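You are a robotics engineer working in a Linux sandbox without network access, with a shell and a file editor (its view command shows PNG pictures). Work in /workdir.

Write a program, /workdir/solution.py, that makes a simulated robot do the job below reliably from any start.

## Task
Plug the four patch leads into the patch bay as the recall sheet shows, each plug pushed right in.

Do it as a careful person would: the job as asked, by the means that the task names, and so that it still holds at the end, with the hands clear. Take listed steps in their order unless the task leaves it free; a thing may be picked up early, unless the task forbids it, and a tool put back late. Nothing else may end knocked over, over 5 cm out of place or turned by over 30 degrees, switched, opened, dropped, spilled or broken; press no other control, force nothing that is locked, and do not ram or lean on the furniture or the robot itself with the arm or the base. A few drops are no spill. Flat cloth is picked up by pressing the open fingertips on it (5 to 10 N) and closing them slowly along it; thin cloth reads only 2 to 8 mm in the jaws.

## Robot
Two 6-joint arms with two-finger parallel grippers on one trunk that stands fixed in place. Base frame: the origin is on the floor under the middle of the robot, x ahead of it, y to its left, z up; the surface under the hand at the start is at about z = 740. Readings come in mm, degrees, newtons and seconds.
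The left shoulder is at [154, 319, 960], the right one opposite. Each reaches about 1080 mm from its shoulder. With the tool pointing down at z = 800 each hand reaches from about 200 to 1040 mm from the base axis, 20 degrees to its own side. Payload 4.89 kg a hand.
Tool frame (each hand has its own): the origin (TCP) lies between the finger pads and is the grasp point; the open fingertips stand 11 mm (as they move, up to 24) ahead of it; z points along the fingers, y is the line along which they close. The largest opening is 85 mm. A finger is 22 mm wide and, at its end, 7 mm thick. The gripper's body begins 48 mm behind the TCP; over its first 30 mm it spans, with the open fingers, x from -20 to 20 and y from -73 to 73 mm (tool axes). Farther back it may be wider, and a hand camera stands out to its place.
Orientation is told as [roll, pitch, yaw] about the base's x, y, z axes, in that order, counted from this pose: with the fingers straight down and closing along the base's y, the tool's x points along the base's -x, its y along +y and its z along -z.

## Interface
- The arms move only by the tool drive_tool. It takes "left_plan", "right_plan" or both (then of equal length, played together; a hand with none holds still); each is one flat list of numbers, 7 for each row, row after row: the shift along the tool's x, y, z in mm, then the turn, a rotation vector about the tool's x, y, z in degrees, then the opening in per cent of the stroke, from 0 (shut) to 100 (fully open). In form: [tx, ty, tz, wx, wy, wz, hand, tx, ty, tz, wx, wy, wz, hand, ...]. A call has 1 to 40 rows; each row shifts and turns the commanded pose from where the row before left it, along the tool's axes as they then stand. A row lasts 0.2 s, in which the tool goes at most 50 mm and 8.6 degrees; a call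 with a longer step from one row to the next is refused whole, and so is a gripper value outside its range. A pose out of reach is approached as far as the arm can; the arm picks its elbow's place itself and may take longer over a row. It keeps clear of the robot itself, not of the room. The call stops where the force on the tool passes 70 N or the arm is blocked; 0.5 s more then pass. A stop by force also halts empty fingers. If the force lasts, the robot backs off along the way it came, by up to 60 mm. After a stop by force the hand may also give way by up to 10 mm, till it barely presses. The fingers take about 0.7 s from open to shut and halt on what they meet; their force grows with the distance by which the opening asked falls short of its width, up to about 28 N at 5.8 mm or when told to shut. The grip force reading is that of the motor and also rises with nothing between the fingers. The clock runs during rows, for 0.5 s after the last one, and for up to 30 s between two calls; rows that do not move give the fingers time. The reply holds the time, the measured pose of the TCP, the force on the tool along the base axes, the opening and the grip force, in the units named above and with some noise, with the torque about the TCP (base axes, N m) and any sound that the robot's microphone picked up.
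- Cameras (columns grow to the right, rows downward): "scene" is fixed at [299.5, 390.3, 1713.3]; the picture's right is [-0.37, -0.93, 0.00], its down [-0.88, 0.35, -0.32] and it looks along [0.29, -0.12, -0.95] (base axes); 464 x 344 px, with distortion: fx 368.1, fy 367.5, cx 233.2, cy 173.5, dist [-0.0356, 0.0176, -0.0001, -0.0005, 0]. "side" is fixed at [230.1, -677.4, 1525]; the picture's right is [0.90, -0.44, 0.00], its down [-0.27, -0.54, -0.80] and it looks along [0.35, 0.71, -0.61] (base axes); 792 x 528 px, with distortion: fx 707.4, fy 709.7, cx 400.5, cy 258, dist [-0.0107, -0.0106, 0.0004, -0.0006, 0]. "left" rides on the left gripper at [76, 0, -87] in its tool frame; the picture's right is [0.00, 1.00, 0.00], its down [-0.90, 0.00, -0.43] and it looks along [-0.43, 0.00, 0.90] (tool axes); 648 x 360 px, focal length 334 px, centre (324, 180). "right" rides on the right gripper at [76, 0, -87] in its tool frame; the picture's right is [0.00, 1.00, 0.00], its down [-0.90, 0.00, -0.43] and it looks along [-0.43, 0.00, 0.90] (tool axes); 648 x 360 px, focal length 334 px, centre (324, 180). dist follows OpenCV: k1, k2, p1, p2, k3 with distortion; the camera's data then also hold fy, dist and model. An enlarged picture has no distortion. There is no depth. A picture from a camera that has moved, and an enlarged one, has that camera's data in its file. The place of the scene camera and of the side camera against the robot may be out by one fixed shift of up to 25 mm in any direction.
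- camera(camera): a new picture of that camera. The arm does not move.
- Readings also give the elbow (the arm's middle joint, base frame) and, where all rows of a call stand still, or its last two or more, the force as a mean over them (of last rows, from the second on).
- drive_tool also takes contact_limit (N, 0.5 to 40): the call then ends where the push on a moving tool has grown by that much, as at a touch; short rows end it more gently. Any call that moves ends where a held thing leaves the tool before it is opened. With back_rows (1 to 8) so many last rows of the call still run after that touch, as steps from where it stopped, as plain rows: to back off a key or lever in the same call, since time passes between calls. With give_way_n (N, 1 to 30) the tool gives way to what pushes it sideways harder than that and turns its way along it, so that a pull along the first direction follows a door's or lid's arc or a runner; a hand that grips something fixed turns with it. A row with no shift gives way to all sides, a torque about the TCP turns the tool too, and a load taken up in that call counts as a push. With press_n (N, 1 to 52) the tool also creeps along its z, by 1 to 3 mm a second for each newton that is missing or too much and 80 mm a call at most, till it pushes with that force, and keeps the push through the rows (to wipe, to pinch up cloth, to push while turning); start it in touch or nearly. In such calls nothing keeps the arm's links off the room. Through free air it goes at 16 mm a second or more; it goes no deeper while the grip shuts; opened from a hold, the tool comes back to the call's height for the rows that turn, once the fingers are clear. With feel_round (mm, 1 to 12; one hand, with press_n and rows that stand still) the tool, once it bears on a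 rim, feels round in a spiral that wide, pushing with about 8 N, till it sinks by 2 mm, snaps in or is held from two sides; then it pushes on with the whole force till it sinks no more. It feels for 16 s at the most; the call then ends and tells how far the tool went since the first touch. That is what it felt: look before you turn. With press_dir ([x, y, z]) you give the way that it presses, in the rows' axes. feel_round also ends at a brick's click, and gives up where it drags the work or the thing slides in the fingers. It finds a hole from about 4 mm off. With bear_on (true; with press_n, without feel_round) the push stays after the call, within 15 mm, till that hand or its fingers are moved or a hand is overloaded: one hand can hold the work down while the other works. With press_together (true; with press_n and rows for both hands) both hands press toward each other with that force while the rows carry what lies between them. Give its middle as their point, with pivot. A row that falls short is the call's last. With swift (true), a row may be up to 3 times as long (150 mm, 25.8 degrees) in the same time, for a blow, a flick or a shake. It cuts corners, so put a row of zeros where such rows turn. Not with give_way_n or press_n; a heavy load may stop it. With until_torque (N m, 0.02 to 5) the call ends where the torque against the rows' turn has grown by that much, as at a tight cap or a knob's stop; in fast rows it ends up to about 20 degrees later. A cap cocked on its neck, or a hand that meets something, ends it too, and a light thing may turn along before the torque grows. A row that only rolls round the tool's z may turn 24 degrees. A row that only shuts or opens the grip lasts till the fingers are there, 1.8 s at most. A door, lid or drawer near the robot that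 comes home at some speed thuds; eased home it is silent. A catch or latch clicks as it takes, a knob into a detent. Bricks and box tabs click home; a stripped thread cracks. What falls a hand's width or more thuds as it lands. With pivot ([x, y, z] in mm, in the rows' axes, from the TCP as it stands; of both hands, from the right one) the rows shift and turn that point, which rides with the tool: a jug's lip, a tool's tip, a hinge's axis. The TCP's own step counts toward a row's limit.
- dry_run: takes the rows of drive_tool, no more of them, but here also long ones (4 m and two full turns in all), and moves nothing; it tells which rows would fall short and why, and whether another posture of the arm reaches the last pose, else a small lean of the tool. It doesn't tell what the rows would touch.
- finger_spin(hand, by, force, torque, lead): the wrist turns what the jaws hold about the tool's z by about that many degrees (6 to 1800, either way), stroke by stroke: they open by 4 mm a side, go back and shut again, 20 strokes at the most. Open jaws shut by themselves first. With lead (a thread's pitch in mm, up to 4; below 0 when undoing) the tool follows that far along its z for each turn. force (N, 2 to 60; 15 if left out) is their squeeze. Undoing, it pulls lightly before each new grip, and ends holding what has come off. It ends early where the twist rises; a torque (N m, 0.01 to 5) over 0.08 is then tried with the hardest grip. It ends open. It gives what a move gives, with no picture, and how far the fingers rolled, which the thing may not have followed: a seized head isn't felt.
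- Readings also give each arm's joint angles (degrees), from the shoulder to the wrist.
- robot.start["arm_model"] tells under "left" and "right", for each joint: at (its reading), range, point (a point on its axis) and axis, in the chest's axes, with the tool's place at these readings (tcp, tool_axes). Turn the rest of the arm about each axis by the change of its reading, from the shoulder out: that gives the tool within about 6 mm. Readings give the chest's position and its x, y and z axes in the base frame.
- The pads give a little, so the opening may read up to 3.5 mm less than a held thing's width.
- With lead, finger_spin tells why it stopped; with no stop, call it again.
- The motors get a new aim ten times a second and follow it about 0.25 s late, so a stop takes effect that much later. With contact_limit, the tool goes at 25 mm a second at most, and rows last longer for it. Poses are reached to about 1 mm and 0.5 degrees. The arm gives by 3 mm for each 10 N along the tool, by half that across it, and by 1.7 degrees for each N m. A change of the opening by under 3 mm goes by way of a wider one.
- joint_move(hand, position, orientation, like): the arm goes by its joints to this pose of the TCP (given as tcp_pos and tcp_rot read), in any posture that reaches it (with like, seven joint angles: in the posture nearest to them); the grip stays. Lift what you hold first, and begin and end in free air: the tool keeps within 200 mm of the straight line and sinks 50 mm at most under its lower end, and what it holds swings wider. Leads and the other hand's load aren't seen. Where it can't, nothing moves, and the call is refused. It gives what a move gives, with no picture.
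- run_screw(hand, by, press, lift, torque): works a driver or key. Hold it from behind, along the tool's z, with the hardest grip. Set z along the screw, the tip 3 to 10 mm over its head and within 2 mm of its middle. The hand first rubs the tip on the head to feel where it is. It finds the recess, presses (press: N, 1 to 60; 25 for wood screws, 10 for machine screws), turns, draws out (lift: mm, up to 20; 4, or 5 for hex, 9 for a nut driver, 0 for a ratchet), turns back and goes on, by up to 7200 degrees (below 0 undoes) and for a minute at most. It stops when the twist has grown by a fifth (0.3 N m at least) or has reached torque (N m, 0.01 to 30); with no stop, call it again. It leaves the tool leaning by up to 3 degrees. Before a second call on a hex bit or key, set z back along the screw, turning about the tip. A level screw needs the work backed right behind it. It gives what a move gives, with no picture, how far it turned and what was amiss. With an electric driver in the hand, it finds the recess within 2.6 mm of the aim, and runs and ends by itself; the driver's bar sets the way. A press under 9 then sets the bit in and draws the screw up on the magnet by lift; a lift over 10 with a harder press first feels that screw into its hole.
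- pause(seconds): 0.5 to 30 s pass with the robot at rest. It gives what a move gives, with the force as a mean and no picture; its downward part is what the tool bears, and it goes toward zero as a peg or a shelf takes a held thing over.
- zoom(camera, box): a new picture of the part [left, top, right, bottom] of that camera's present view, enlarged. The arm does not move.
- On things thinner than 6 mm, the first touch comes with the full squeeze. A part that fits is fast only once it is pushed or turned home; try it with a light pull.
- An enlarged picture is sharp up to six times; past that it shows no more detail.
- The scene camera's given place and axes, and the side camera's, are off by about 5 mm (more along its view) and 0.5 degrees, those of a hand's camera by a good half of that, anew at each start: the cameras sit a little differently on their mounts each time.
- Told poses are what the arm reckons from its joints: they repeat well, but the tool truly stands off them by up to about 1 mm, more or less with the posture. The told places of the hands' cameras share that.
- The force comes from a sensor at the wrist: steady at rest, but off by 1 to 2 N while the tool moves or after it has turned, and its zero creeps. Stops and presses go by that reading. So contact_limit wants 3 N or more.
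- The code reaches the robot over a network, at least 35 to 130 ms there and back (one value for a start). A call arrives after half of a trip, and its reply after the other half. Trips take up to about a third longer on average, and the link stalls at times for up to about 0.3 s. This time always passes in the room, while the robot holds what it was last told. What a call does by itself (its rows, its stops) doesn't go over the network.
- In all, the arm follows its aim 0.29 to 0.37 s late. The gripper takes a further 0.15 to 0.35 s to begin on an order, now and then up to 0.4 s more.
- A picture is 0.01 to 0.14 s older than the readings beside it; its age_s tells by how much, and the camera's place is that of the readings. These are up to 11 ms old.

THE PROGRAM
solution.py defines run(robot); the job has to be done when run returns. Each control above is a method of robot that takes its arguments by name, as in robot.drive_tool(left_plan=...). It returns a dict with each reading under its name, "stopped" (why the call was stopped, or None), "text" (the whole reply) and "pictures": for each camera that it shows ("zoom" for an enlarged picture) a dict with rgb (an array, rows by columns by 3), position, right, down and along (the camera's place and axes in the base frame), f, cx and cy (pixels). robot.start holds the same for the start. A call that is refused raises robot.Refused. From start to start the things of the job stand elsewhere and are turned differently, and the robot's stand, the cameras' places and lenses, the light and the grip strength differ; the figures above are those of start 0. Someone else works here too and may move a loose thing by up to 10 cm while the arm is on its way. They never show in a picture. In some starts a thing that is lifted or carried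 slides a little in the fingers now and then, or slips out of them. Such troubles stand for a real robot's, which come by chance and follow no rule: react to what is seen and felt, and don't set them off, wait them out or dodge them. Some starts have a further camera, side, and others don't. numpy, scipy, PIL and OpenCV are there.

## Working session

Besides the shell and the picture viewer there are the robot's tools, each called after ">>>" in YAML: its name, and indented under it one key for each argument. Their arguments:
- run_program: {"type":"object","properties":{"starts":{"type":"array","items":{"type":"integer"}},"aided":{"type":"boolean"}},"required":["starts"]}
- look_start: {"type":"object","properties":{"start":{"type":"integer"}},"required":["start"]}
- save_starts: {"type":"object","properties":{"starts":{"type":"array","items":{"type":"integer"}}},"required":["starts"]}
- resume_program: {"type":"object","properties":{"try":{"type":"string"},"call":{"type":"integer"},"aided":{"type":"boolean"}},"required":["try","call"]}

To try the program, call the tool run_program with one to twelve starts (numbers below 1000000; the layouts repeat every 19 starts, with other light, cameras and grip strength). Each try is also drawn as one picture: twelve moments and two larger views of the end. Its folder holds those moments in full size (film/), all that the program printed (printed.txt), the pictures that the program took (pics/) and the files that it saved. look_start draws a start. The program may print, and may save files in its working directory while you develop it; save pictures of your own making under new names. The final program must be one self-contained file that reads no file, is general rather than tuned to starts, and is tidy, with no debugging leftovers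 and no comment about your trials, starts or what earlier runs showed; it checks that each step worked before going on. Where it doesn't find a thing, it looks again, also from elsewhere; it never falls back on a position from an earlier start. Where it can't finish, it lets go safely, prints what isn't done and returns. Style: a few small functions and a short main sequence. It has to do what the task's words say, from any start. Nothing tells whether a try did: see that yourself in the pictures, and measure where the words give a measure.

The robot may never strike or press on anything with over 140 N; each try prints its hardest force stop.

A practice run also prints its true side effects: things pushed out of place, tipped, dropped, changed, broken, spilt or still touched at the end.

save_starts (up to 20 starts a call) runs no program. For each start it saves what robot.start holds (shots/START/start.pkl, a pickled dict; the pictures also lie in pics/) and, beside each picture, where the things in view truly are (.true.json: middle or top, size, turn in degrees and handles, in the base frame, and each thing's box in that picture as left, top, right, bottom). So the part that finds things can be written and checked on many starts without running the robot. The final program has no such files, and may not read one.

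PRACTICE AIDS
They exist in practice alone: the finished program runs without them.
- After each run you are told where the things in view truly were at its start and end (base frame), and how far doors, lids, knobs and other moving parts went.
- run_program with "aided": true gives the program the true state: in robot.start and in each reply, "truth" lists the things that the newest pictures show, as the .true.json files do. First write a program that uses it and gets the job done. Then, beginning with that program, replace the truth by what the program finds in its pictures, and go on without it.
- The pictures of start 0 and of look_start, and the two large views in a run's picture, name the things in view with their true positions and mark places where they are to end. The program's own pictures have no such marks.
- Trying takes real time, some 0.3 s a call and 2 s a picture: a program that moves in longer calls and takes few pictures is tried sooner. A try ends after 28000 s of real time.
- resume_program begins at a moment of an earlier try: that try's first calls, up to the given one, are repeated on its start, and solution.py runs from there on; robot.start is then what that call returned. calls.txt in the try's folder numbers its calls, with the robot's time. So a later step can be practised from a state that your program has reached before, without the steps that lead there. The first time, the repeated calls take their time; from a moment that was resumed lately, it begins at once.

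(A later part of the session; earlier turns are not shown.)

```bash
cd /workdir/dev; cat p1_bay.py p2_arm.py
```

```text
# ---------------------------------------------------------------- finding the bay

def bay_pattern(step):
    """The bay from above as two layers: brightness, and blue against red."""
    x, y = np.meshgrid(np.arange(-60, 61, step), np.arange(-114, 115, step), indexing="ij")
    panel = (abs(x) < 54) & (abs(y) < 100)
    strips = (abs(abs(x) - 43.5) < 6.5) & (abs(y) < 94)
    holes = np.hypot(x[..., None] - JACKS[:, 0], y[..., None] - JACKS[:, 1]).min(-1) < 3.6
    layers = [0.3 * panel + 0.6 * strips - 1.0 * holes, 1.0 * (panel & ~strips) + 0.5 * strips]
    return [cv2.GaussianBlur(np.float32(layer), (0, 0), 0.7) for layer in layers]


def spot_bay(view, centre, reach):
    """The best match of the bay within reach of centre, and how good it is (up to 1)."""
    step = 2.0
    pattern, span = bay_pattern(step), np.arange(-reach - 114, reach + 115, step)
    logs = np.log(view.rgb.astype(np.float32) + 8)
    layers = [logs[..., 1], logs[..., 2] - logs[..., 0]]
    grain = np.float32(np.indices((len(span), len(span))).sum(0) % 2) * 0.06  # blank areas must not match
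    best = (None, -1.0)
    for yaw in np.arange(-60, 61, 3):
        frame = Frame([centre[0], centre[1], TABLE_Z + BAY_HEIGHT], yaw)
        grid = frame.grid(span, span)
        score = sum(cv2.matchTemplate(view.sample(a - a.mean(), grid) + grain, b, cv2.TM_CCOEFF_NORMED)
                    for a, b in zip(layers, pattern)) / 2
        i, j = np.unravel_index(score.argmax(), score.shape)
        if score[i, j] > best[1]:
            best = (Frame(frame.to_base([span[i] + 60, span[j] + 114, 0]), yaw), float(score[i, j]))
    return best


def spot_holes(view, bay, reach):
    """Pixels of the free jacks, each sought within reach of where bay puts it."""
    step = 0.25
    span = np.arange(-reach - 6, reach + 6.1, step)
    radius = np.hypot(*np.meshgrid(*[np.arange(-6, 6.1, step)] * 2))
    disc = cv2.GaussianBlur(np.float32(radius > 3.4), (0, 0), 2.5)
    grey = np.log(view.rgb.astype(np.float32).mean(-1) + 20)
    found = {}
    for k, jack in enumerate(JACKS):
        frame = Frame(bay.to_base(jack), bay.yaw)
        patch = view.sample(grey, frame.grid(span, span), 4.0) - 4.0
        score = cv2.matchTemplate(patch, disc, cv2.TM_CCOEFF_NORMED, mask=np.float32(radius < 6))
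        score = np.nan_to_num(score, nan=0, posinf=0, neginf=0)
        i, j = np.unravel_index(score.argmax(), score.shape)
        if score[i, j] > 0.8 and 0 < min(i, j) and max(i, j) < len(score) - 1:
            around = np.maximum(score - score[i, j] + 0.03, 0)
            offset = (np.indices(score.shape) * around).sum((1, 2)) / around.sum() * step - reach
            found[k] = view.project(frame.to_base([*offset, 0]))
    return found


def calibrate(pictures, bay):
    """The bay's pose and the hand camera's mount that explain the jacks in all pictures."""
    seen = [(p, spot_holes(View(p), spot_bay(View(p), bay.origin, 30)[0], 5)) for p in pictures]
    seen = [(p, holes) for p, holes in seen if len(holes) >= 5]
    if len(seen) < 3:
        return None

    def misfit(x):
        jacks = Frame(x[:3], x[3]).to_base(JACKS)
        errors = [(View(p, x[4:]).project(jacks[list(h)]) - list(h.values())).ravel() for p, h in seen]
        return np.concatenate(errors + [x[4:7] / 10, x[7:] / 0.6])

    fit = least_squares(misfit, [*bay.origin, bay.yaw, 0, 0, 0, 0, 0, 0], loss="soft_l1", f_scale=0.5)
    dbg("calib", np.round(fit.x, 2), [len(h) for _, h in seen], np.median(abs(fit.fun)), np.std(fit.fun))
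    return (Frame(fit.x[:3], fit.x[3]), fit.x[4:]) if np.median(abs(fit.fun)) < 1.0 else None


def second_mount(picture, bay):
    """The mount of another camera that puts the jacks where they show."""
    holes = spot_holes(View(picture), bay, 15)
    jacks, pixels = bay.to_base(JACKS[list(holes)]), np.reshape(list(holes.values()), (-1, 2))
    misfit = lambda x: np.concatenate([(View(picture, x).project(jacks) - pixels).ravel(), x[:3] / 3, x[3:] / 0.3])
    dbg("second mount", len(holes))
    return least_squares(misfit, np.zeros(6), loss="soft_l1").x


def refit_bay(views, bay):
    """The pose near bay that puts the free jacks where they show, and how often each of them shows."""
    seen = [(view, holes) for view in views if (holes := spot_holes(view, bay, 6))]
    posed = lambda x: Frame(bay.origin + [x[0], x[1], 0], bay.yaw + x[2])

    def misfit(x):
        jacks = posed(x).to_base(JACKS)
        return np.concatenate([(v.project(jacks[list(h)]) - list(h.values())).ravel() for v, h in seen] + [0.1 * x])

    fit = least_squares(misfit, np.zeros(3), loss="soft_l1", f_scale=0.7)
    return posed(fit.x), Counter(LABELS[k] for _, holes in seen for k in holes)


# ---------------------------------------------------------------- the arms

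class Trouble(Exception):
    """A step didn't work out."""


class Arm:
    """One arm. A pose is a position and [roll, pitch, yaw]; moves start from the measured pose."""

    def __init__(self, robot, side):
        self.robot, self.side, self.heard, self.held = robot, side, "", None
        self.mount, self.white = np.zeros(6), np.zeros(2)
        self.take(robot.start)
        self.opening = self.width

    def take(self, reply):
        self.position = np.array(reply[self.side + "_tcp_pos"], float)
        self.rpy = np.array(reply[self.side + "_tcp_rot"], float)
        self.axes = tool_axes(self.rpy)
        self.force = np.array(reply[self.side + "_force"], float)
        self.width = reply[self.side + "_gripper_width"]
        self.heard += "".join(line for line in reply["text"].splitlines() if line.startswith("heard"))
        self.reply = reply  # dbg

    def drive(self, rows, **options):
        """Runs the rows; tells whether they ran to their end.

        The force reading drifts as the wrist turns, so a guarded move goes in calls that each turn only a little.
        """
        percent, limit = float(np.clip(self.opening / 0.85, 0, 100)), options.get("contact_limit", np.inf)
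        while rows:
            turned = np.cumsum(np.linalg.norm(np.array(rows[:40])[:, 3:], axis=1))
            count = max((turned < 3.5 * limit).sum(), 1)
            plan, rows = [float(x) for row in rows[:count] for x in (*row, percent)], rows[count:]
            reply = self.robot.drive_tool(**{self.side + "_plan": plan}, **options)
            self.take(reply)
            dbg_log(self, options)
            if reply["stopped"] or (rows and np.linalg.norm(self.force) > limit):
                return False
        return True

    def follow(self, poses, rest=1, **options):
        rows, position, axes = [], self.position, self.axes
        for point, rpy in poses:
            turned = tool_axes(rpy)
            spin = Rotation.from_matrix(axes.T @ turned).as_rotvec(degrees=True)
            rows.append([*axes.T @ (point - position), *spin])
            position, axes = point, turned
        return self.drive(rows + [STILL] * rest, **options)

    def move(self, position, rpy=None, step=30.0, **options):
        goal = (position, self.rpy if rpy is None else rpy)
        return self.follow(between([(self.position, self.rpy), goal], step), **options)

    def grip(self, opening):
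        self.opening = opening
        self.drive([STILL] * 2)

    def look(self, box=None):
        reply = self.robot.zoom(camera=self.side, box=box) if box else self.robot.camera(camera=self.side)
        dbg_picture(self, reply)
        view = View(reply["pictures"]["zoom" if box else self.side], self.mount)
        view.masks = colour_masks(view.rgb, self.white)
        view.clear = clear_of_fingers(view, self.position, self.axes, self.width)
        return view


class Watcher(Arm):
    """The right arm. It holds its camera beside the bay, to see how a plug sits in the other hand."""

    def __init__(self, robot):
        super().__init__(robot, "right")
        self.field = None
        self.move([400, -380, 1120], [0, 0, 0])

    def take_post(self, bay):
        self.move(*viewpoint(bay.origin - [70, 0, 0], 560, [0, -54, 85], -12.0), rest=3)
        self.field = self.look()
        picture = self.close_up(bay.origin, 110).picture
        self.mount = second_mount(picture, bay)
        self.white = label_white(View(picture, self.mount), bay)

    def close_up(self, point, size):
        half = size * self.field.focal[0] / np.linalg.norm(point - self.field.position) * np.array([1.8, 1.0])
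        centre = np.clip(self.field.project(point), half, self.field.rgb.shape[1::-1] - half)
        return self.look(np.round([*centre - half, *centre + half]).astype(int).tolist())

    def check(self, hand):
        """Sets hand.held right; gives how far off its pin's tip was."""
        before, view = hand.held, self.close_up(hand.position, 65)
        view.clear = clear_of_fingers(view, hand.position, hand.axes, hand.width) | (view.masks[before.colour] > 0.5)
        seen = held_pose(view, hand.position, hand.axes, before)
        dbg_held(hand, before, seen)
        if seen.quality < 0.35:
            return 0.0
        hand.held = seen if 0 < slant_of(seen) < 70 else before
        return np.linalg.norm(seen.at(45) - before.at(45))


def between(stops, step):
    """Poses, one a row, along straight lines through the stops."""
    poses = []
    for start, end in zip(stops, stops[1:]):
        (p0, r0), (p1, r1) = np.array(start, float), np.array(end, float)
        angle = np.sqrt((r1 - r0) @ (r1 - r0) + 1.8 * abs(np.prod((r1 - r0)[::2])))
        count = np.ceil(max(np.linalg.norm(p1 - p0) / step, angle / min(8.4, step / 4)))
        poses += [(p0 + (p1 - p0) * t, r0 + (r1 - r0) * t) for t in np.arange(1, count + 1) / max(count, 1)]
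    return poses


def viewpoint(target, distance, rpy, below):
    """The tool pose whose camera sees target from that far, so many degrees below its axis."""
    angle = np.radians(25.5 + below)
    sight = np.array([-np.sin(angle), 0, np.cos(angle)])
    return np.asarray(target) - tool_axes(rpy) @ (CAMERA + sight * distance), np.array(rpy, float)


def hand_spheres(opening):
    """The hand as rows of x, y, z and radius in the tool's axes; the fingertips come first."""
    h = opening / 2
    finger = [[x, y, 24, 0] for x in (-11, 11) for y in (h, h + 7.5)]
    finger += [[x, h + 3.75, z, 4] for x in (-7, 0, 7) for z in (19, 11, 3)]
    finger += [[x, h + y, z, 9] for x in (-7, 7) for y, z in ((14, -5), (22, -18))]
    finger += [[x, h + 7 + (6 - h) * t, -20 - 57 * t, 9] for x in (-12, 12) for t in (0, 0.25, 0.5, 0.75)]
    finger += [[0, h + 25.5 + (31.5 - h) * t, -27 - 39 * t, 13] for t in (0, 0.33, 0.67, 1)]
    body = [[0, 12, -95, 39], [0, -12, -95, 39], [0, 0, -125, 45], [-50, 0, -112, 24], [82, 0, -100, 28],
            [63, 0, -122, 18], [45, 0, -140, 18]] + [[0, 0, z, 50] for z in (-165, -200, -235, -262)]
    return np.array([[x, side * y, z, r] for x, y, z, r in finger for side in (1, -1)] + body, float)


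def arm_spheres(positions, axes):
    """The left wrist and forearm for many tool poses, and by how much each is within the arm's reach."""
    wrist = positions - 242 * axes[..., 2] - SHOULDER
    swing = np.arctan2(wrist[:, 1], wrist[:, 0]) + np.arcsin(134 / np.maximum(np.hypot(*wrist.T[:2]), 134))
    out = np.stack([np.cos(swing), np.sin(swing), 0 * swing], -1)
    left = np.cross(UP, out)
    neck = unit(np.cross(axes[..., 2], left))
    knuckle = wrist - 100 * neck
    end = knuckle + 134 * left
    span = np.linalg.norm(end, axis=1, keepdims=True)
    ahead = (span ** 2 + 425 ** 2 - 392 ** 2) / (2 * span)
    elbow = (ahead * end + np.sqrt(np.maximum(425 ** 2 - ahead ** 2, 0)) * np.cross(end, left)) / span
    centres = [knuckle - 12 * left, knuckle + 67 * left, end + 8 * left]
    centres += [end + (elbow - end) * t for t in (0.15, 0.3, 0.5)]
    roll = np.degrees(np.arccos(np.clip(-(neck * axes[..., 0]).sum(-1), -1, 1)))
    spare = np.minimum(np.minimum(806 - span[:, 0], span[:, 0] - 250), 3 * (168 - roll))
    return np.stack(centres, 1) + SHOULDER, spare
```

```bash
cd /workdir/dev; cat p3_see.py dbg.py; cat sum.sh lg.sh resume.py ed.py t35.py
```

```text
# ---------------------------------------------------------------- finding the leads

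# Colours as (log red/green, log green/blue), counted from the white of the bay's labels.
LEAD_TINTS = {"red": (0.98, 0.02), "yellow": (0.25, 0.93), "blue": (-0.33, -0.57), "green": (-0.61, 0.43)}
OTHER_TINTS = [(0.0, 0.0), (-0.04, -0.13), (0.27, 0.28), (0.42, 0.40), (0.50, 0.20)]


def tint(rgb):
    logs = np.log(np.asarray(rgb, np.float32) + 8)
    return logs[..., :2] - logs[..., 1:]


def label_white(view, bay):
    strips = bay.grid([-49, -38.5, 38.5, 49], np.arange(-90, 90, 2.0))
    return np.median(tint(view.sample(view.rgb, strips)).reshape(-1, 2), axis=0)


def colour_masks(rgb, white):
    """For each lead, how surely each pixel has its colour (0 to 1)."""
    tints = tint(cv2.GaussianBlur(rgb.astype(np.float32), (0, 0), 0.7)) - np.float32(white)
    far = [np.linalg.norm(tints - np.float32(t), axis=-1) for t in [*LEAD_TINTS.values(), *OTHER_TINTS]]
    return {colour: np.clip(0.5 + (np.min(far[:k] + far[k + 1:], axis=0) - far[k]) / 0.3, 0, 1)
            for k, colour in enumerate(LEAD_TINTS)}


def clear_of_fingers(view, position, axes, opening):
    """The pixels that the hand's own fingers don't hide."""
    clear = np.ones(view.rgb.shape[:2], np.uint8)
    for *centre, radius in hand_spheres(opening):
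        point = position + axes @ centre
        depth = (point - view.position) @ view.axes[:, 2]
        if centre[2] > -70 and depth > 20:
            pixel = view.project(point).astype(int).tolist()
            cv2.circle(clear, pixel, int((radius + 1) * view.focal[0] / depth), 0, -1)
    return clear


def find_wall(view, bay):
    """How far to the left the table reaches: the first edge that runs along its whole depth; None without one."""
    ys = np.arange(260, 640, 2.0)
    table = Frame([*bay.origin[:2], TABLE_Z], 0).grid(np.arange(-270, 60, 4.0), ys)
    logs = np.log(view.sample(view.rgb, table).astype(float) + 8)
    edges = np.flatnonzero(np.percentile(np.linalg.norm(logs[:, 3:] - logs[:, :-3], axis=-1), 20, axis=0) > 0.25)
    return bay.origin[1] + ys[edges[0]] if len(edges) else None


class Plug:
    """The middle of a plug's body and the way its pin points."""

    def __init__(self, colour, centre, way, quality=1.0):
        self.colour, self.quality = colour, quality
        self.centre, self.way = np.array(centre, float), unit(np.array(way, float))

    def at(self, along):
        return self.centre + np.multiply.outer(along, self.way)

    def __repr__(self):  # dbg
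        return f"<{self.colour} {np.round(self.centre, 1)} {np.round(self.way * 100)} q{self.quality:.2f}>"  # dbg


def outline_distance(eye, rays, plug, first, last, radius):
    """By how many mm each ray passes a stretch of the plug's axis of that radius; below 0 it hits."""
    offset = eye - plug.centre
    start, slope = offset @ plug.way, rays @ plug.way
    side, drift = offset - start * plug.way, rays - slope[:, None] * plug.way
    lean = np.maximum(np.linalg.norm(drift, axis=-1), 1e-6)
    nearest = -(drift @ side) / lean ** 2
    passing = np.linalg.norm(side + nearest[:, None] * drift, axis=-1)
    along = abs(start + nearest * slope - (first + last) / 2) - (last - first) / 2
    beyond = along * lean - np.sqrt(np.maximum(radius ** 2 - passing ** 2, 0)) * abs(slope)
    return np.maximum(passing - radius, beyond)


class Patch:
    """The pixels of one view around a plug, to hold the plug's outline against."""

    def __init__(self, view, plug, size=32.0):
        scale = view.focal[0] / max((plug.centre - view.position) @ view.axes[:, 2], 50.0)
        span = np.arange(-size * scale, size * scale, max(1, round(scale * 0.6)))
        disc = np.stack(np.meshgrid(span, span), -1).reshape(-1, 2)
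        pixels = np.round(disc[np.linalg.norm(disc, axis=1) < size * scale] + view.project(plug.centre))
        pixels = pixels[((pixels >= 0) & (pixels < view.rgb.shape[1::-1])).all(1)].astype(int)
        others = np.max([mask for colour, mask in view.masks.items() if colour != plug.colour], 0) > 0.6
        pixels = pixels[(view.clear > cv2.dilate(np.uint8(others), None))[pixels[:, 1], pixels[:, 0]]]
        self.eye, self.rays = view.position, view.ray(pixels)
        self.seen = view.masks[plug.colour][pixels[:, 1], pixels[:, 0]]
        self.blur = max(0.6 / scale, 0.3)

    def distances(self, plug):
        return (outline_distance(self.eye, self.rays, plug, -BODY_LENGTH / 2, BODY_LENGTH / 2, BODY_RADIUS),
                outline_distance(self.eye, self.rays, plug, -BODY_LENGTH / 2 - 13, 0.0, 3.5))

    def misfit(self, plug):
        distance = np.minimum(*self.distances(plug))
        return (0.5 - 0.5 * np.tanh(distance / (2 * self.blur)) - self.seen) * self.blur

    def quality(self, plug):
        """How well the colour fills the body and shuns its flanks and pin; None if out of view."""
        body, tail = self.distances(plug)
        pin = outline_distance(self.eye, self.rays, plug, 0.0, BODY_LENGTH / 2 + 14, 3.0)
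        inside, around = body < -1.2, (body > 1.5) & (body < 4.5) & (tail > 1.5)
        if inside.sum() < 12 or around.sum() < 12:
            return None
        share = lambda part, otherwise: self.seen[part].mean() if part.any() else otherwise
        return (self.seen[inside].mean() - self.seen[around].mean()
                - 0.3 * share((pin < 0) & (body > 1.5), 0) - 0.3 * (1 - share((tail < -1.5) & (body > 1.5), 1)))


def blanked(views, plugs):
    """The views without the pixels that those plugs cover."""
    views = [copy(view) for view in views]
    for view, plug in product(views, plugs):
        view.clear, scale = view.clear.copy(), view.focal[0] / np.linalg.norm(plug.centre - view.position)
        for ends, width in (([-9.5, 9.5], 14.5), ([-30, 0], 8.0)):
            cv2.line(view.clear, *view.project(plug.at(ends)).round().astype(int).tolist(), 0, round(width * scale))
    return views


def plug_quality(patches, plug):
    scores = sorted(q for q in (patch.quality(plug) for patch in patches) if q is not None)
    if len(scores) < min(2, len(patches)):
        return 0.0
    return float(np.mean(scores[len(scores) > 2:])) - max(plug.way[2] - 0.4, 0)


def fit_plug(views, guess):
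    """The pose near guess whose outline fits the colour in all the views."""
    patches = [Patch(view, guess) for view in views]
    across = np.linalg.svd(guess.way[None])[2][1:]
    posed = lambda x: Plug(guess.colour, guess.centre + x[:3], guess.way + x[3:] @ across / 15)

    def misfit(x):
        plug = posed(x)
        heights = plug.at([-15, 15, 43])[:, 2] - TABLE_Z - [5.5, 5.5, 3.2]
        propped = [4 * np.tanh(heights[2] / 3) * (guess.way[2] < -0.12)]
        return np.concatenate([patch.misfit(plug) for patch in patches] + [2 * np.minimum(heights, 0), propped, 0.02 * x])

    plug = posed(least_squares(misfit, np.zeros(5), x_scale=5.0, max_nfev=20, ftol=1e-3).x)
    plug.quality = plug_quality(patches, plug)
    return plug


def plug_near(views, colour, point):
    """The plug that best explains a thick spot of colour, trying every way that it may point."""
    patches = [Patch(view, Plug(colour, point, UP), 24.0) for view in views]
    ways = [turn(UP, a) @ turn([0, 1, 0], b)[:, 0] for b in (0, 30, 60, -30) for a in range(0, 360, 20)]
    way = max(ways, key=lambda w: plug_quality(patches, Plug(colour, point, w)))
    plug = fit_plug(views, Plug(colour, point, way))
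    return max((fit_plug(views, Plug(colour, plug.centre, sign * plug.way)) for sign in (1, -1)),
               key=lambda p: p.quality)


def find_clouds(views, centre):
    """For each colour: the points that show it in all views, and points rated by their likeness to a plug."""
    spans = np.arange(-360, 160, 4.0), np.arange(-260, 480, 4.0), np.arange(3, 200, 4.0)
    grid = np.stack(np.meshgrid(*spans, indexing="ij"), -1).reshape(len(spans[0]), -1, 3)
    grid = np.float32(grid + [*centre[:2], TABLE_Z])
    pixels = [view.project(grid).astype(np.float32) for view in views]
    clear = np.array([cv2.remap(v.clear, p, None, cv2.INTER_NEAREST) for v, p in zip(views, pixels)], bool)
    clouds, spots = {}, {}
    for colour in SHEET:
        masks = [cv2.dilate(np.uint8(view.masks[colour] > 0.5), None) for view in views]
        inside = clear * np.array([cv2.remap(cv2.distanceTransform(mask, cv2.DIST_L2, 3), p, None, cv2.INTER_LINEAR)
                                   for mask, p in zip(masks, pixels)])
        shown = (inside > 0.5).sum(0)
        clouds[colour], points = grid[shown >= np.maximum(clear.sum(0), 3)], grid[shown >= 3]
        scales = np.array([(points - view.position) @ view.axes[:, 2] / view.focal[0] for view in views])
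        radii = np.sort(BODY_RADIUS - abs((inside[:, shown >= 3] - 1) * scales - BODY_RADIUS), 0)
        x, y, _ = (points - centre).T
        on_kit, on_sheet = y < -165, (x > 75) & (y < 200)
        spots[colour] = points, 0.1 * radii[0] + 0.9 * radii[1:].mean(0) - 2.0 * on_kit - 9.0 * on_sheet
    return clouds, spots


def touching_pair(views, plug, points, rating):
    """Two plugs whose outlines merge, the first about where plug is."""
    apart = cKDTree(plug.at(np.arange(-25, 20, 3.0))).query(points)[0]
    pair = [plug, Plug(plug.colour, points[np.argmax(rating * (apart > 9) * (apart < 25))], UP)]
    for k in (1, 0, 1):
        pair[k] = plug_near(blanked(views, [pair[1 - k]]), plug.colour, pair[k].centre)
    dbg("pair", pair)
    return pair if np.linalg.norm(pair[0].centre - pair[1].centre) > 12 else []


def find_plugs(views, colour, spots, known, doubted):
    """The plugs of one lead apart from the known ones; a closer look showed none at the doubted places."""
    def judged(plugs):
        for plug in plugs:
            plug.quality -= 0.12 * sum(np.linalg.norm(plug.centre - place) < 12 for place in doubted)
        return plugs

    def best(plugs):
        chosen = []
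        for plug in sorted(plugs, key=lambda p: -p.quality):
            if plug.quality > 0.7 and all(np.linalg.norm(plug.centre - p.centre) > 10 for p in known + chosen):
                chosen.append(plug)
        return chosen[:2 - len(known)]

    (points, rating), views, tried, done = spots, blanked(views, known), [], [np.zeros(3)]
    for _ in range(8):
        if len(known) + sum(plug.quality > 0.88 for plug in best(tried)) == 2:
            return best(tried)
        taken = [point for plug in known + best(tried) for point in plug.at(np.arange(-25, 20, 3.0))]
        left = np.where(cKDTree(done + taken).query(points)[0] > 14, rating, 0)
        if left.max(initial=0) > 3:
            done.append(points[left.argmax()])
            tried += judged([plug_near(views, colour, done[-1])])
    pair = judged(touching_pair(views, max(tried, key=lambda p: p.quality), *spots)) if tried and not known else []
    return max(best(tried), best(pair), key=lambda plugs: sum(plug.quality for plug in plugs))


def trace_cable(views, plug, steps):
    """Points along the cable, 6 mm apart, from the plug's end on."""
    images = [cv2.GaussianBlur(np.where(v.clear, v.masks[plug.colour], 0.4), (0, 0), 1.0) for v in views]
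    bends = 0.2 * np.array(list(product((-1, 0, 1), repeat=3)))
    paths, scores = plug.at([-22.0, -28.0])[None], np.zeros(1)
    for _ in range(steps):
        ahead = paths[:, -1:] + 6 * unit(unit(paths[:, -1:] - paths[:, -2:-1]) + bends)
        gains = sum(view.sample(image, ahead) for view, image in zip(views, images)) - 9 * (ahead[..., 2] < TABLE_Z)
        total, ahead = (scores[:, None] + gains - (bends ** 2).sum(1)).ravel(), ahead.reshape(-1, 3)
        order = np.argsort(-total)
        best = order[np.sort(np.unique(np.round(ahead[order] / 1.5), axis=0, return_index=True)[1])[:150]]
        paths, scores = np.concatenate([paths[best // len(bends)], ahead[best, None]], 1), total[best]
    return paths[0]


def standing_height(views, home):
    """How far a plug in its jack stands above home; None where it doesn't show."""
    raised = lambda height: Plug(home.colour, home.at(-height), home.way)
    patches = [Patch(view, raised(8)) for view in views]
    height = min(np.arange(-4, 26, 0.5), key=lambda h: sum((p.misfit(raised(h)) ** 2).sum() for p in patches))
    dbg("standing", home.colour, height, round(plug_quality(patches, raised(height)), 2))
    return height if plug_quality(patches, raised(height)) > 0.6 else None


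def held_pose(view, position, axes, held):
    """The held plug's pose in the tool's axes, from a view of its side. It may have slid or swung between the pads."""
    posed = lambda x: Plug(held.colour, held.centre + [x[0], 0, x[1]], turn([0, 1, 0], 3 * x[2]) @ held.way)
    placed = lambda plug: Plug(plug.colour, position + axes @ plug.centre, axes @ plug.way)
    patch = Patch(view, placed(held), 30.0)
    misfit = lambda x: np.append(patch.misfit(placed(posed(x))), 0.2 * np.array(x))
    guesses = sorted(product(range(-15, 16, 5), repeat=3), key=lambda x: (misfit(x) ** 2).sum())
    fits = [least_squares(misfit, guess, x_scale=3.0, max_nfev=20) for guess in guesses[:3] + [(0, 0, 0)]]
    plug = posed(min(fits, key=lambda fit: fit.cost).x)
    plug.quality = patch.quality(placed(plug)) or 0.0
    return plug


import pickle
np.set_printoptions(precision=1, suppress=True, linewidth=220)
DBG = dict(truth=[], n=0)
def dbg(*a):
    with open('log.txt', 'a') as f: print(*a, file=f)
def dbg_log(a, options):
    r = a.reply
    extra = [l for l in r['text'].split('\n') if not l.startswith(('left', 'right', 'chest', 'time', 'stops so far'))]
    dbg('   .', r['time'], a.side[0], a.position, a.rpy, 'F', a.force, 'w', a.width, r[a.side + '_gripper_force'], [k for k in options], (r['stopped'] or '')[:200], [e[:300] for e in extra if not e.startswith('stopped')] or '')
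def dbg_picture(a, r):
    DBG['truth'] = r.get('truth', []); DBG['n'] += 1
    DBG.setdefault('recent', []).append(DBG['truth'])
    pic = list(r['pictures'].values())[0]
    with open('data.pkl', 'ab') as f:
        pickle.dump(dict(n=DBG['n'], truth=DBG['truth'], position=a.position, rpy=a.rpy, width=a.width, mount=a.mount, pic={k: v for k, v in pic.items() if k != 'rgb'}), f)
    dbg('   picture', DBG['n'])
def dbg_true(tr):
    out = []
    for col in SHEET:
        L = [t for t in tr if t['name'] == col + ' patch lead']
        for t in tr:
            if t['name'] == col + ' plug' and L:
                c = np.array(t['centre']); ends = [e for e in L[0]['corners'] if abs(np.linalg.norm(c - e) - 34) < 2.5]
                if ends:
                    e = min(ends, key=lambda e: abs(np.degrees(np.arccos(unit(np.array(e) - c)[2])) - t['tilt']) / 3 + abs(np.linalg.norm(c - e) - 34))
                    out.append(Plug(col, c - 9.5 * unit(c - e), c - e))
    return out
def dbg_plugs(hand, room):
    out = []
    for tr in DBG['recent'][-4:][::-1]:
        out += [p for p in dbg_true(tr) if all(np.linalg.norm(p.centre - q.centre) > 6 for q in out)]
    return [p for p in out if all(np.linalg.norm(p.centre - room.plug_in(j).centre) > 10 for j in room.seated)]
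def dbg_near(hand, plug):
    P = [p for p in dbg_true(DBG['truth']) if p.colour == plug.colour and np.linalg.norm(p.centre - plug.centre) < 30]
    return min(P, key=lambda p: np.linalg.norm(p.centre - plug.centre)) if P else plug
def dbg_held(hand, before, seen):
    p = dbg_near(hand, Plug(seen.colour, hand.position + hand.axes @ seen.centre, hand.axes @ seen.way, -1))
    t = Plug(p.colour, (p.centre - hand.position) @ hand.axes, p.way @ hand.axes, p.quality)
    ang = lambda p: np.degrees(np.arctan2(p.way[2], p.way[0])); tw = np.cross([0, 1, 0], seen.way)
    d, e = seen.at(44.5) - before.at(44.5), t.at(44.5) - seen.at(44.5)
    dbg("watch", DBG['n'], before, hand.position, hand.rpy, hand.width)
    dbg("SLIP" if np.linalg.norm(d) > 5 else "held", DBG['n'], f"az {hand.rpy[2]:.0f} pitch {ang(seen) - ang(before):.1f} tip {d @ tw:.1f} {d @ seen.way:.1f} q{seen.quality:.2f}", f"| err {ang(t) - ang(seen):.1f} {e @ tw:.1f} {e @ seen.way:.1f} y {e[1]:.1f}" if t.quality > 0 else "")
def dbg_survey(hand, room):
    T = []
    for tr in DBG['recent'][-4:][::-1]:
        T += [(t['name'][0], np.array(t['centre'])) for t in tr if t['name'].endswith(' plug') and all(np.linalg.norm(np.array(t['centre']) - q) > 4 for _, q in T)]
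    err = lambda p: min([np.linalg.norm(p.at(9.5) - q) for c, q in T if c == p.colour[0]] + [99])
    dbg("SURVEY wall", round(room.wall), "kit", round(room.kit), sorted(room.seated), sorted(room.filled - room.seated), ' '.join(f"{p.colour[0]}{p.quality * 100:.0f}" + (f"(e{err(p):.0f})" if T and err(p) > 6 else '') for p in room.loose), 'missing', 8 - len(room.filled) - len(room.loose))
    dbg("   loose", room.loose)
def dbg_route(room, route, routes, gap):
    g, spare = room.why; k = np.unravel_index(g.argmin(), g.shape)
    dbg("travel", [i for i, r in enumerate(routes) if r is route][0], round(gap, 1), *(["TIGHT", "spare", round(spare.min()), spare.argmin(), (['bay', 'table', 'wall', 'kit', 'sheet'] + ['plug'] * 8)[k[0]], round(g.min()), 'row', k[1], 'of', g.shape[1], 'sphere', k[2] - g.shape[2]] if gap < -3 else []))
for d in "$@"; do echo "== $d: $(tail -n 3 $d/printed.txt | cut -c1-200) $(grep -o 'arm so far: [0-9]* N' $d/log.txt | tail -1)"; grep 'JOB\|CAUGHT\|SLIP\|TROUBLE\|pressed.*False\|lay down\|MOVED\|missing [1-9]\|(e[0-9]' $d/log.txt | sed 's/ \+/ /g; s/SURVEY wall [0-9]* kit [-0-9]* \[.*\] \[.*\] /  seen /' | cut -c1-${W:-110}; done
# lg.sh RUN from_time to_time : compact log between robot times
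awk -v a=$2 -v b=$3 '$1=="."{t=$2} t>=a && t<=b' /workdir/runs/$1/log.txt | grep -v 'picture\|^travel [0-9] [0-9.]*$\|^bay\|loose \[\|^watch\|l \[[ 0-9.-]* 1[01][0-9][0-9]\..*\[\] *$' | sed 's/ \+/ /g; s/stopped in row \([0-9]*\) (left hand): the force on the tool changed.*/STOP \1/; s/stopped in row \([0-9]*\) (left hand)://; s/\[.contact_limit.\]/c/; s/\[.press_n., .press_dir.\]/press/; s/\[.press_n., .press_dir., .feel_round.\]/feel/' | cut -c1-${W:-170}
# resume.py RUN survey_index [rounds]: writes ../solution.py that goes on from that survey; prints the call number
import sys,re,os
from surv import *
d,k=sys.argv[1],int(sys.argv[2]); rounds=int(sys.argv[3]) if len(sys.argv)>3 else 40
R,bay,white,S=surveys('../runs/'+d); L=open('../runs/'+d+'/log.txt').read().split('\n')
i=[n for n,l in enumerate(L) if l.startswith('SURVEY')][k]; line=L[i]
first=L.index('   picture %d'%S[k][0]); j=max(n for n in range(first) if L[n].startswith('travel'))
t=float([l for l in L[:j] if l.startswith('   . ')][-1].split()[1])
calls=[l.split() for l in open('../runs/'+d+'/calls.txt')]
call=max(int(c[0]) for c in calls if float(c[1])<=t+0.06)
now=bay
for l in L[:i]:
    if l.startswith('BAY MOVED'):
        v=[float(x) for x in re.findall(r'-?\d+\.\d*',l.split('->')[1])]; now=Frame(v[:3],v[3])
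lists=re.findall(r'\[.*?\]',line)
src=open('lib.py').read()
src=src.replace('room, stalls = find_bay(robot, hand), 0', f'''room, stalls = Room(Frame({bay.origin.tolist()}, {bay.yaw})), 0
    room.bay = Frame({now.origin.tolist()}, {now.yaw}); room.wall, room.kit = {line.split()[2]}, {line.split()[4]}; room.views = [1]
    room.seated = set({lists[0]}); room.filled = room.seated | set({lists[1]})
    hand.mount, hand.white = np.array({R[S[k][0]-1]['mount'].tolist()}), np.array({np.asarray(white).tolist()})
    dbg("calib", np.round([*room.home, {bay.yaw}, *hand.mount], 2))''')
W=[r for r in R if r['file'].endswith('zoom.png')]
if len(W)>1:
    src=src.replace('self.mount = second_mount(picture, bay)', f'self.mount = np.array({W[1]["mount"].tolist()})')
src=src.replace('watcher.take_post(room.bay)', f'watcher.take_post(Frame(room.home, {bay.yaw}))')
src=src.replace('for _ in range(50):\n        try', f'for _ in range({rounds}):\n        try')
open('../solution.py','w').write(src); print('call',call,'time',t,line[:120])
def sub(f, a, b, n=1):
    s = open(f).read(); assert s.count(a) >= 1, (f, a); open(f, 'w').write(s.replace(a, b) if n == 0 else s.replace(a, b, n))
def tail(f, a, b):
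    s = open(f).read(); open(f, 'w').write(s[:s.index(a)] + b)
def func(f, name, b):
    import re
    s = open(f).read(); m = re.search(r'^(def|class) ' + name + r'\b.*?(?=^\S|\Z)(?<=\n)', s, re.S | re.M)
    i = m.start(); n = re.search(r'\n\n\n(?=\S)|\Z', s[i:]); open(f, 'w').write(s[:i] + b.strip('\n') + (s[i + n.start():] or '\n'))
from t15 import *
import lib
lib.dbg=lambda *a: print(*a) if 'option' in str(a[0]) else None
for a in sys.argv[1:]:
    d,k=a.split(':'); room=state(d,int(k),None); t0=time.time()
    for c in SHEET: room.fished[c]=2
    jack,g=next_job(room); print(a,'->',jack,g and (g.position,tool_rpy(g.axes),g.style,g.back),round(time.time()-t0,1))
```

```bash
cd /workdir; ls runs | tail -30; W=130 sh dev/sum.sh runs/028_start63 runs/028_start64 runs/028_start90; cat dev/t15.py dev/sv2.py dev/surv.py dev/t36.py
```

```text
023_start0
023_start11
023_start14
023_start3
023_start5
024_start24
024_start26
024_start33
024_start35
024_start37
024_start52
025_start24
026_start25
026_start43
026_start45
026_start54
026_start56
026_start71
028_start43
028_start57
028_start58
028_start59
028_start63
028_start64
028_start66
028_start69
028_start70
028_start73
028_start74
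028_start90
== runs/028_start63: Not done: no plug is home in MIC, COMP, ECHO 
JOB KEYS <blue [598.7 190. 747. ] [-14. -99. -0.] q0.98> (45, 0, 0, 6.3) True False 0.9
JOB CH 1 <blue [640.2 277.1 761.4] [-74. 52. -42.] q0.96> (45, 0, -8, 11.0) True False -0.6
JOB AMP <green [553.9 158.6 747. ] [-33. -94. 0.] q1.00> (45, 0, 0, 6.3) True False 1.4
JOB BASS <yellow [584.5 544.3 747. ] [-100. 4. -0.] q0.93> (35, 0, -8, 4.0) False False 8.9
lay down at <yellow [552.8 153.4 747. ] [ 0. -100. 0.] q1.00>
JOB BASS <yellow [554.5 152.3 747. ] [-14. -99. -0.] q0.98> (22, 0, 0, 14.0) False True 8.8
lay down at <yellow [552.8 353.4 747. ] [ 0. 100. 0.] q1.00>
  seen y99 g100 missing 3
JOB BASS <yellow [493.5 312.2 747. ] [100. 4. 0.] q0.99> (210, 0, 0, 6.3) False False 12.2
lay down at <yellow [552.8 153.4 747. ] [ 0. -100. 0.] q1.00>
  seen y99 y83(e20) g100 missing 2
JOB BASS <yellow [550.6 156.9 747. ] [ 33. -94. 0.] q0.99> (55, 0, 0, 6.3) True False 10.4
  seen y83 g100 missing 2
JOB CH 3 <yellow [724. 383.5 751.6] [-89. 40. -19.] q0.83> (210, -30, -8, 6.3) False False 11.9
TROUBLE the plug didn't come up with the fingers
  seen y86 g100 missing 2
JOB CH 3 <yellow [730. 383.1 750.4] [-91. 38. -17.] q0.86> (0, -30, 0, 6.3) False False 13.3
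TROUBLE the plug didn't come up with the fingers
  seen y79 g100 missing 2
JOB CH 3 <yellow [728.2 385.3 748.3] [-90. 43. -11.] q0.79> (45, 0, 0, 14.0) False True 7.6
TROUBLE the plug didn't come up with the fingers
  seen y81 g100 missing 2
JOB BASS <yellow [789.4 282.6 805. ] [ -0. -0. -100.] q1.00> (55, 0, 100, 11.0) True False 3.7
  seen y93 g100 missing 2
JOB CH 3 <yellow [712.4 380.4 749.8] [-95. 27. -16.] q0.93> (-30, 0, -8, 6.3) False False 9.9
lay down at <yellow [639.7 330. 748.5] [-96. 28. 0.] q1.00>
  seen y97 g100 missing 2
JOB CH 3 <yellow [644.9 329.5 755.2] [-94. -20. -28.] q0.97> (45, 0, 0, 11.0) True False -0.2
pressed [-1.2 -1. 2. ] False
  seen g100 missing 2
JOB push home CH 3 0.0
  seen g100 missing 2
JOB push home CH 3 0.0
  seen g99 missing 2
JOB CH 3 <yellow [715.7 188.7 809. ] [ -0. -0. -100.] q1.00> (45, 0, 0, 8.5) False False 0.2
lay down at <yellow [647.5 286. 767.5] [-77. 23. -60.] q1.00>
  seen y96 g100 missing 2
JOB CH 3 <yellow [655.9 283.6 763.7] [-84. 25. -47.] q0.96> (45, 0, -8, 11.0) True False 0.3
pressed [-1.5 -0.9 3.4] False
  seen g100 missing 2
JOB push home CH 3 0.0
  seen g100 missing 2
JOB push home CH 3 0.0
  seen g100 missing 2
JOB CH 3 <yellow [715.7 188.7 809. ] [ -0. -0. -100.] q1.00> (55, 0, -45, 8.5) False False 0.5
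lay down at <yellow [647.5 286. 767.5] [-77. 23. -60.] q1.00>
  seen y94 g99 missing 2
JOB CH 3 <yellow [661.9 284. 749.4] [-56. 82. -14.] q0.94> (-30, 0, 0, 8.5) False False 12.0
lay down at <yellow [617. 253.3 748.5] [-96. 28. 0.] q1.00>
  seen y95 g100 missing 2
JOB CH 3 <yellow [663.3 288.7 747. ] [-55. 83. -0.] q0.95> (210, 0, -8, 4.0) False False 16.0
lay down at <yellow [617. 253.3 748.5] [-96. 28. 0.] q1.00>
  seen y95 g100 missing 2
JOB CH 3 <yellow [660.7 281.4 747. ] [-59. 81. -0.] q0.95> (-30, 30, 0, 6.3) False False 19.7
lay down at <yellow [617. 253.3 748.5] [-96. 28. 0.] q1.00>
  seen y93 g100 missing 2
JOB CH 3 <yellow [665.5 294.2 747. ] [-52. 85. -0.] q0.93> (210, 30, 0, 6.3) False False 22.8
lay down at <yellow [617. 253.3 748.5] [-96. 28. 0.] q1.00>
  seen y95 g100 missing 2
JOB BASS <yellow [789.4 282.6 805. ] [ -0. -0. -100.] q1.00> (55, 0, 70, 11.0) True False 4.3
  seen y95 g99 missing 2
JOB CH 3 <yellow [671.4 282.8 747. ] [-13. 99. 0.] q0.95> (45, 0, 70, 2.5) False True 11.6
TROUBLE the plug didn't come up with the fingers
  seen y93 g100 missing 2
JOB CH 3 <yellow [671.6 281.9 747. ] [-12. 99. -0.] q0.93> (-30, 30, 0, 6.3) False False 16.8
lay down at <yellow [639.7 330. 748.5] [-96. 28. 0.] q1.00>
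  seen y96 g100 missing 2
JOB CH 3 <yellow [638.6 332.6 747. ] [ -0. 100. 0.] q0.96> (45, -30, 0, 6.3) True False 8.5
  seen g100 missing 2
== runs/028_start64: Not done: no plug is home in BASS, CH 3, ECHO 
JOB KEYS <blue [749.3 239.1 747. ] [-16. -99. 0.] q0.95> (45, 0, 0, 6.3) True False 2.7
SLIP 12 az -0 pitch -5.9 tip 5.3 1.5 q0.83 | err -0.9 -0.4 -0.2 y 0.5
JOB MIC <red [819.9 244.3 768.8] [-80. 4. -59.] q0.98> (22, 0, 0, 7.0) False True 10.1
lay down at <red [721.3 165.2 747. ] [ 0. -100. 0.] q1.00>
JOB CH 1 <blue [885.9 132. 798.1] [-54. -83. -14.] q0.99> (35, 0, 8, 6.3) True False 4.5
JOB AMP <green [698.7 72. 747. ] [ 20. -98. 0.] q1.00> (45, 0, 0, 6.3) True False 0.8
JOB BASS <yellow [870.8 508.1 747. ] [-94. -34. -0.] q0.86> (-30, 0, -8, 4.0) False False 7.1
lay down at <yellow [701.3 165.2 747. ] [ 0. -100. 0.] q1.00>
JOB BASS <yellow [718.8 185.3 747. ] [ 31. -95. 0.] q0.99> (45, 0, 0, 6.3) True False 1.1
JOB CH 3 <yellow [798.3 285.7 761.9] [-72. 54. -43.] q0.96> (45, 0, -8, 11.0) True False 0.2
JOB MIC <red [631.5 479.7 747. ] [-79. 62. 0.] q1.00> (45, -15, 0, 6.3) True False 3.9
JOB COMP <red [756. 218.8 750.7] [-74. -65. -18.] q1.00> (45, 0, 0, 11.0) True False -0.0
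  seen g100 missing 1
  seen b74(e8) g100 missing 0
JOB KEYS <blue [932. 214.5 798.5] [ 17. -4. -98.] q0.74> (55, 0, -8, 14.0) False True 8.0
TROUBLE the plug didn't come up with the fingers
  seen g100 missing 1
BAY MOVED [906.3 215.2 789.2] -0.3503810213964924 -> [907. 204. 790.] -4.717334527380464
  seen g100 missing 1
JOB CH 1 <blue [885. 205.8 805.5] [ -0. -0. -100.] q1.00> (45, 0, -25, 11.0) True False 10.2
CAUGHT [-1.1 -2.6 -2.8]
TROUBLE the plug was lost on its way
  seen b99 g100 missing 1
JOB KEYS <blue [810.1 252.6 767.6] [ 31. 77. -56.] q0.99> (45, 0, -25, 11.0) True False -0.1
TROUBLE something lies in the way to the plug
BAY MOVED [907. 204. 790.] -4.717334527380464 -> [868.6 234.8 790. ] -20.10742757656945
JOB push home KEYS 0.9
JOB CH 1 <blue [807.7 221.9 799.2] [-23. 95. 22.] q0.93> (45, 0, -8, 8.5) True False 2.3
SLIP 104 az -10 pitch -17.2 tip 13.2 4.5 q0.82 | err -1.9 -0.1 -1.4 y -0.8
lay down at <blue [734.9 262.4 749. ] [-94. 34. 0.] q1.00>
JOB CH 1 <blue [749.7 256.3 757.3] [-71. 63. -33.] q0.96> (45, 0, -8, 11.0) True False -0.4
JOB BASS <yellow [773.1 310.3 747. ] [-68. 74. -0.] q0.95> (210, 0, 0, 6.3) False False 6.8
lay down at <yellow [701.3 115.2 747. ] [ 0. -100. 0.] q1.00>
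JOB BASS <yellow [735.3 247.2 747. ] [ 26. -97. -0.] q0.95> (55, 0, -45, 14.0) False True 8.0
lay down at <yellow [701.3 315.2 747. ] [ 0. 100. 0.] q1.00>
  seen g100 missing 2
  seen g99 missing 2
  seen g100 missing 2
  seen g100 missing 2
  seen g100 missing 2
  seen g100 missing 2
  seen g100 missing 2
  seen g100 missing 2
  seen g99 missing 2
  seen g100 missing 2
== runs/028_start90: Not done: no plug is home in MIC, COMP, ECHO 
JOB KEYS <blue [686.5 173.9 747. ] [-59. -81. -0.] q0.98> (210, 0, 0, 6.3) False False 6.7
lay down at <blue [595.6 231. 747. ] [ 0. 100. 0.] q1.00>
JOB KEYS <blue [599.6 228.3 747. ] [34. 94. 0.] q0.99> (45, 0, -8, 14.0) False True 7.8
TROUBLE the plug didn't come up with the fingers
JOB KEYS <blue [644.2 162.6 751.3] [ 97. 16. -18.] q0.87> (45, 0, 0, 11.0) True False 5.8
SLIP 21 az 12 pitch -16.3 tip 12.6 1.1 q0.69 | err 6.8 -3.0 -1.5 y 10.5
SLIP 22 az 12 pitch -5.4 tip 6.2 -6.3 q0.71 | err 10.7 -8.9 6.1 y 1.4
lay down at <blue [595.6 81. 747. ] [ 0. -100. 0.] q1.00>
JOB KEYS <blue [649.2 94.8 747. ] [ 43. -91. 0.] q0.95> (55, 0, 0, 6.3) True False 7.8
SLIP 28 az 12 pitch 16.6 tip -25.3 3.2 q0.82 
SLIP 29 az 12 pitch 16.2 tip -24.8 3.0 q0.84 
SLIP 30 az 11 pitch 16.8 tip -25.6 3.1 q0.81 
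lay down at <blue [595.6 231. 747. ] [ 0. 100. 0.] q1.00>
JOB KEYS <blue [584.8 196.2 747. ] [-53. 84. -0.] q0.99> (45, 15, 0, 6.3) True False 5.5
  seen r99 r99 y94 y94 g100 g99 missing 1
  seen r99 r99 g100 g100 missing 3
JOB KEYS <blue [822.2 135.6 804.7] [ -0. -0. -100.] q1.00> (55, 0, -70, 11.0) True False 4.9
SLIP 47 az 12 pitch -1.5 tip 2.5 -7.9 q0.73 | err 1.3 -1.4 6.7 y -0.4
lay down at <blue [595.6 81. 747. ] [ 0. -100. 0.] q1.00>
JOB KEYS <blue [606.6 83.4 747. ] [-17. -99. -0.] q0.94> (45, 0, -45, 14.0) False True 7.9
TROUBLE the plug didn't come up with the fingers
JOB KEYS <blue [585.5 86.7 747. ] [ 21. -98. 0.] q0.90> (210, 30, 0, 6.3) False False 13.7
lay down at <blue [595.6 81. 747. ] [ 0. -100. 0.] q1.00>
JOB KEYS <blue [649.7 83.9 747. ] [ 3. -100. 0.] q0.97> (55, -15, 0, 6.3) True False 6.7
SLIP 62 az 11 pitch 26.5 tip -35.9 7.8 q0.18 | err -31.7 40.4 -9.0 y -0.7
  seen r99 r98 y94 y94 g100 g100 missing 1
  seen r99 r99 b74 g100 g100 missing 2
JOB CH 1 <blue [844.1 168. 808.3] [ 33. -30. -90.] q0.74> (45, 0, -25, 14.0) False True 7.2
lay down at <blue [684. 126.9 767.2] [-78. -16. -60.] q1.00>
TROUBLE the hand was stopped on its way
TROUBLE caught
TROUBLE caught
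TROUBLE caught
JOB CH 1 <blue [798.1 156.6 813.8] [ 26. -86. -43.] q0.84> (45, 0, -45, 11.0) True False 6.9
TROUBLE something lies in the way to the plug
JOB CH 1 <blue [797.1 151.7 806.1] [ 33. -93. -16.] q0.81> (35, 15, 8, 8.5) True False 10.7
TROUBLE the hand was stopped on its way
TROUBLE caught
TROUBLE caught
  seen r99 r99 y95 b99 b77 g100 g99 missing 1
JOB KEYS <blue [605. 228.7 747. ] [-76. 66. -0.] q0.99> (45, 0, 0, 6.3) True False 1.9
JOB CH 1 <blue [802.3 175.9 830.6] [-45. -41. -79.] q0.81> (55, 0, 25, 7.0) False True 9.5
lay down at <blue [692.2 87.7 767.2] [-78. -16. -60.] q1.00>
JOB KEYS <blue [822.2 135.6 804.7] [ -0. -0. -100.] q1.00> (45, 0, 100, 11.0) True False 3.5
pressed [-1.8 -0.5 3.9] False
JOB push home KEYS 0.0
JOB CH 1 <blue [834.9 81.5 796.2] [-90. -43. -2.] q0.86> (-30, 0, 25, 2.5) False True 11.3
lay down at <blue [692.2 87.7 767.2] [-78. -16. -60.] q1.00>
JOB CH 1 <blue [701.9 109.5 760.4] [-96. 19. -19.] q0.89> (45, 0, -25, 11.0) True False 5.5
TROUBLE no entry
SLIP 117 az -18 pitch 7.4 tip -5.4 6.7 q0.59 
JOB AMP <green [677.5 11.2 747. ] [-75. -66. 0.] q1.00> (35, 0, 0, 6.3) True False 9.0
JOB BASS <yellow [643.3 448. 747. ] [-83. -56. -0.] q0.94> (-30, 0, -8, 4.0) False False 8.1
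lay down at <yellow [595.6 81. 747. ] [ 0. -100. 0.] q1.00>
JOB BASS <yellow [639.3 126.5 747. ] [ 56. -83. 0.] q0.99> (45, 0, 0, 6.3) True False 1.3
JOB CH 3 <yellow [654.7 223.8 759.6] [-88. 27. -38.] q0.97> (45, 0, -8, 11.0) True False -0.5
from surv import *
import time,lib,sys
lib.dbg=lambda *a: print(*a)
def state(d,k,filled):
    R,bay,white,S=surveys('../runs/'+d); ns=S[k]
    L=[l for l in open('../runs/'+d+'/log.txt') if l.startswith('SURVEY')][k]
    room=Room(bay); room.white=white; room.wall=int(L.split()[2]); room.kit=int(L.split()[4]); room.views=[mkview(R[n-1],white) for n in ns]
    if filled is None: filled=[j for j in ORDER if "'"+j+"'" in L]
    room.filled=set(filled); room.seated=set(filled)
    t0=time.time(); follow_bay(room); room.clouds,spots=find_clouds(room.views,room.home)
    room.loose=[plug for colour in SHEET for plug in find_plugs(room.views, colour, spots[colour], [room.plug_in(jack) for jack in room.tied(colour)], room.doubted)]
    print(filled,room.loose,round(time.time()-t0,1)); return room
if __name__=='__main__':
  for a in sys.argv[1:]:
    d,k,*last=a.split(':'); room=state(d,int(k),None); room.last=last[0] if last else None; t0=time.time()
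    jack,g=next_job(room); print('->',jack,g and (g.position,tool_rpy(g.axes),g.style),round(time.time()-t0,1))
# montage of survey views over several runs: sv2.py cols scale RUN:view:k,k,k ...
from surv import *
import sys
ims=[]
for a in sys.argv[3:]:
    d,v,ks=a.split(':'); R,bay,white,S=surveys('../runs/'+d)
    for k in ks.split(','):
        n=S[int(k)][int(v)]; im=cv2.imread(R[n-1]['file'])[:270,130:520].copy(); cv2.putText(im,f"{d[4:]} s{k} p{n}",(5,15),0,0.5,(0,255,255),1); ims.append(im)
montage(ims,int(sys.argv[1]),float(sys.argv[2]))
import re
from lib import *
from rd import *
def surveys(d):
    """(views, bay, truths) for each survey of a run"""
    R=records(d); L=open(d+'/log.txt').read().split('\n')
    cal=[l for l in L if l.startswith('calib')][-1]
    v=[float(x) for x in re.findall(r'-?\d+\.\d*',cal.split(']')[0])]
    bay=Frame(v[:3],v[3]); out=[]; ns=[]
    first=None
    for l in L:
        if l.startswith('   picture'): ns.append(int(l.split()[1]))
        if l.startswith('calib'): first=ns[-4]
        if l.startswith('SURVEY'): out.append(ns[-4:])
    white=label_white(View(pic(R[first-1]),R[-1]['mount']),bay)
    return R,bay,white,out
def mkview(r,white):
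    v=View(pic(r),r['mount']); v.masks=colour_masks(v.rgb,white); v.clear=clear_of_fingers(v,r['position'],tool_axes(r['rpy']),r['width']); return v
def truths(rs):
    out=[]; cen=[]
    for r in rs[::-1]:
        out+=[p for p in dbg_true(r['truth']) if all(np.linalg.norm(p.centre-q.centre)>6 for q in out)]
    for r in rs[::-1]:
        for t in r['truth']:
            if t['name'].endswith(' plug'):
                c=np.array(t['centre'])
                if all(np.linalg.norm(c-p.at(8.5))>5 for p in out): out.append(Plug(t['name'].split()[0],c+[0,0,8.5*(t['tilt']<10 or t['tilt']>170)],-UP,-1))
    return out
from surv import *
import glob,sys
def share(views,plug):
    return np.mean([v.sample(v.masks[plug.colour],plug.at([[-8.,0,8]])).mean() for v in views])
for d in sys.argv[1:]:
    R,bay,white,S=surveys(d); L=open(d+'/log.txt').read().split('\n')
    SV=[l for l in L if l.startswith('SURVEY')]; BY=[l for l in L if l.startswith('bay ')]; room=Room(bay); low=[]; hi=[]
    for k,ns in enumerate(S):
        if k%2==0 or k>10: continue
        V=[mkview(R[n-1],white) for n in ns]; T=[t for n in ns for t in R[n-1]['truth'] if t['name'].endswith('plug')]
        for j in ORDER:
            p=room.plug_in(j); there=any(t['name'].startswith(p.colour) and np.linalg.norm(p.at(9.5)-t['centre'])<7 for t in T)
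            s=share(V,p)
            if there: low.append((round(s,2),k,j))
            elif "'"+j+"'" not in SV[k].split('] [')[0]: hi.append((round(s,2),k,j))
    print(d[8:],'present min',sorted(low)[:2],'absent max',sorted(hi)[-2:])
```

```bash
cd /workdir/dev; python sv2.py 3 1.3 028_start63:0:0,3,4,5,6,7 028_start64:0:0,1,2
```

```text
(no output)
```

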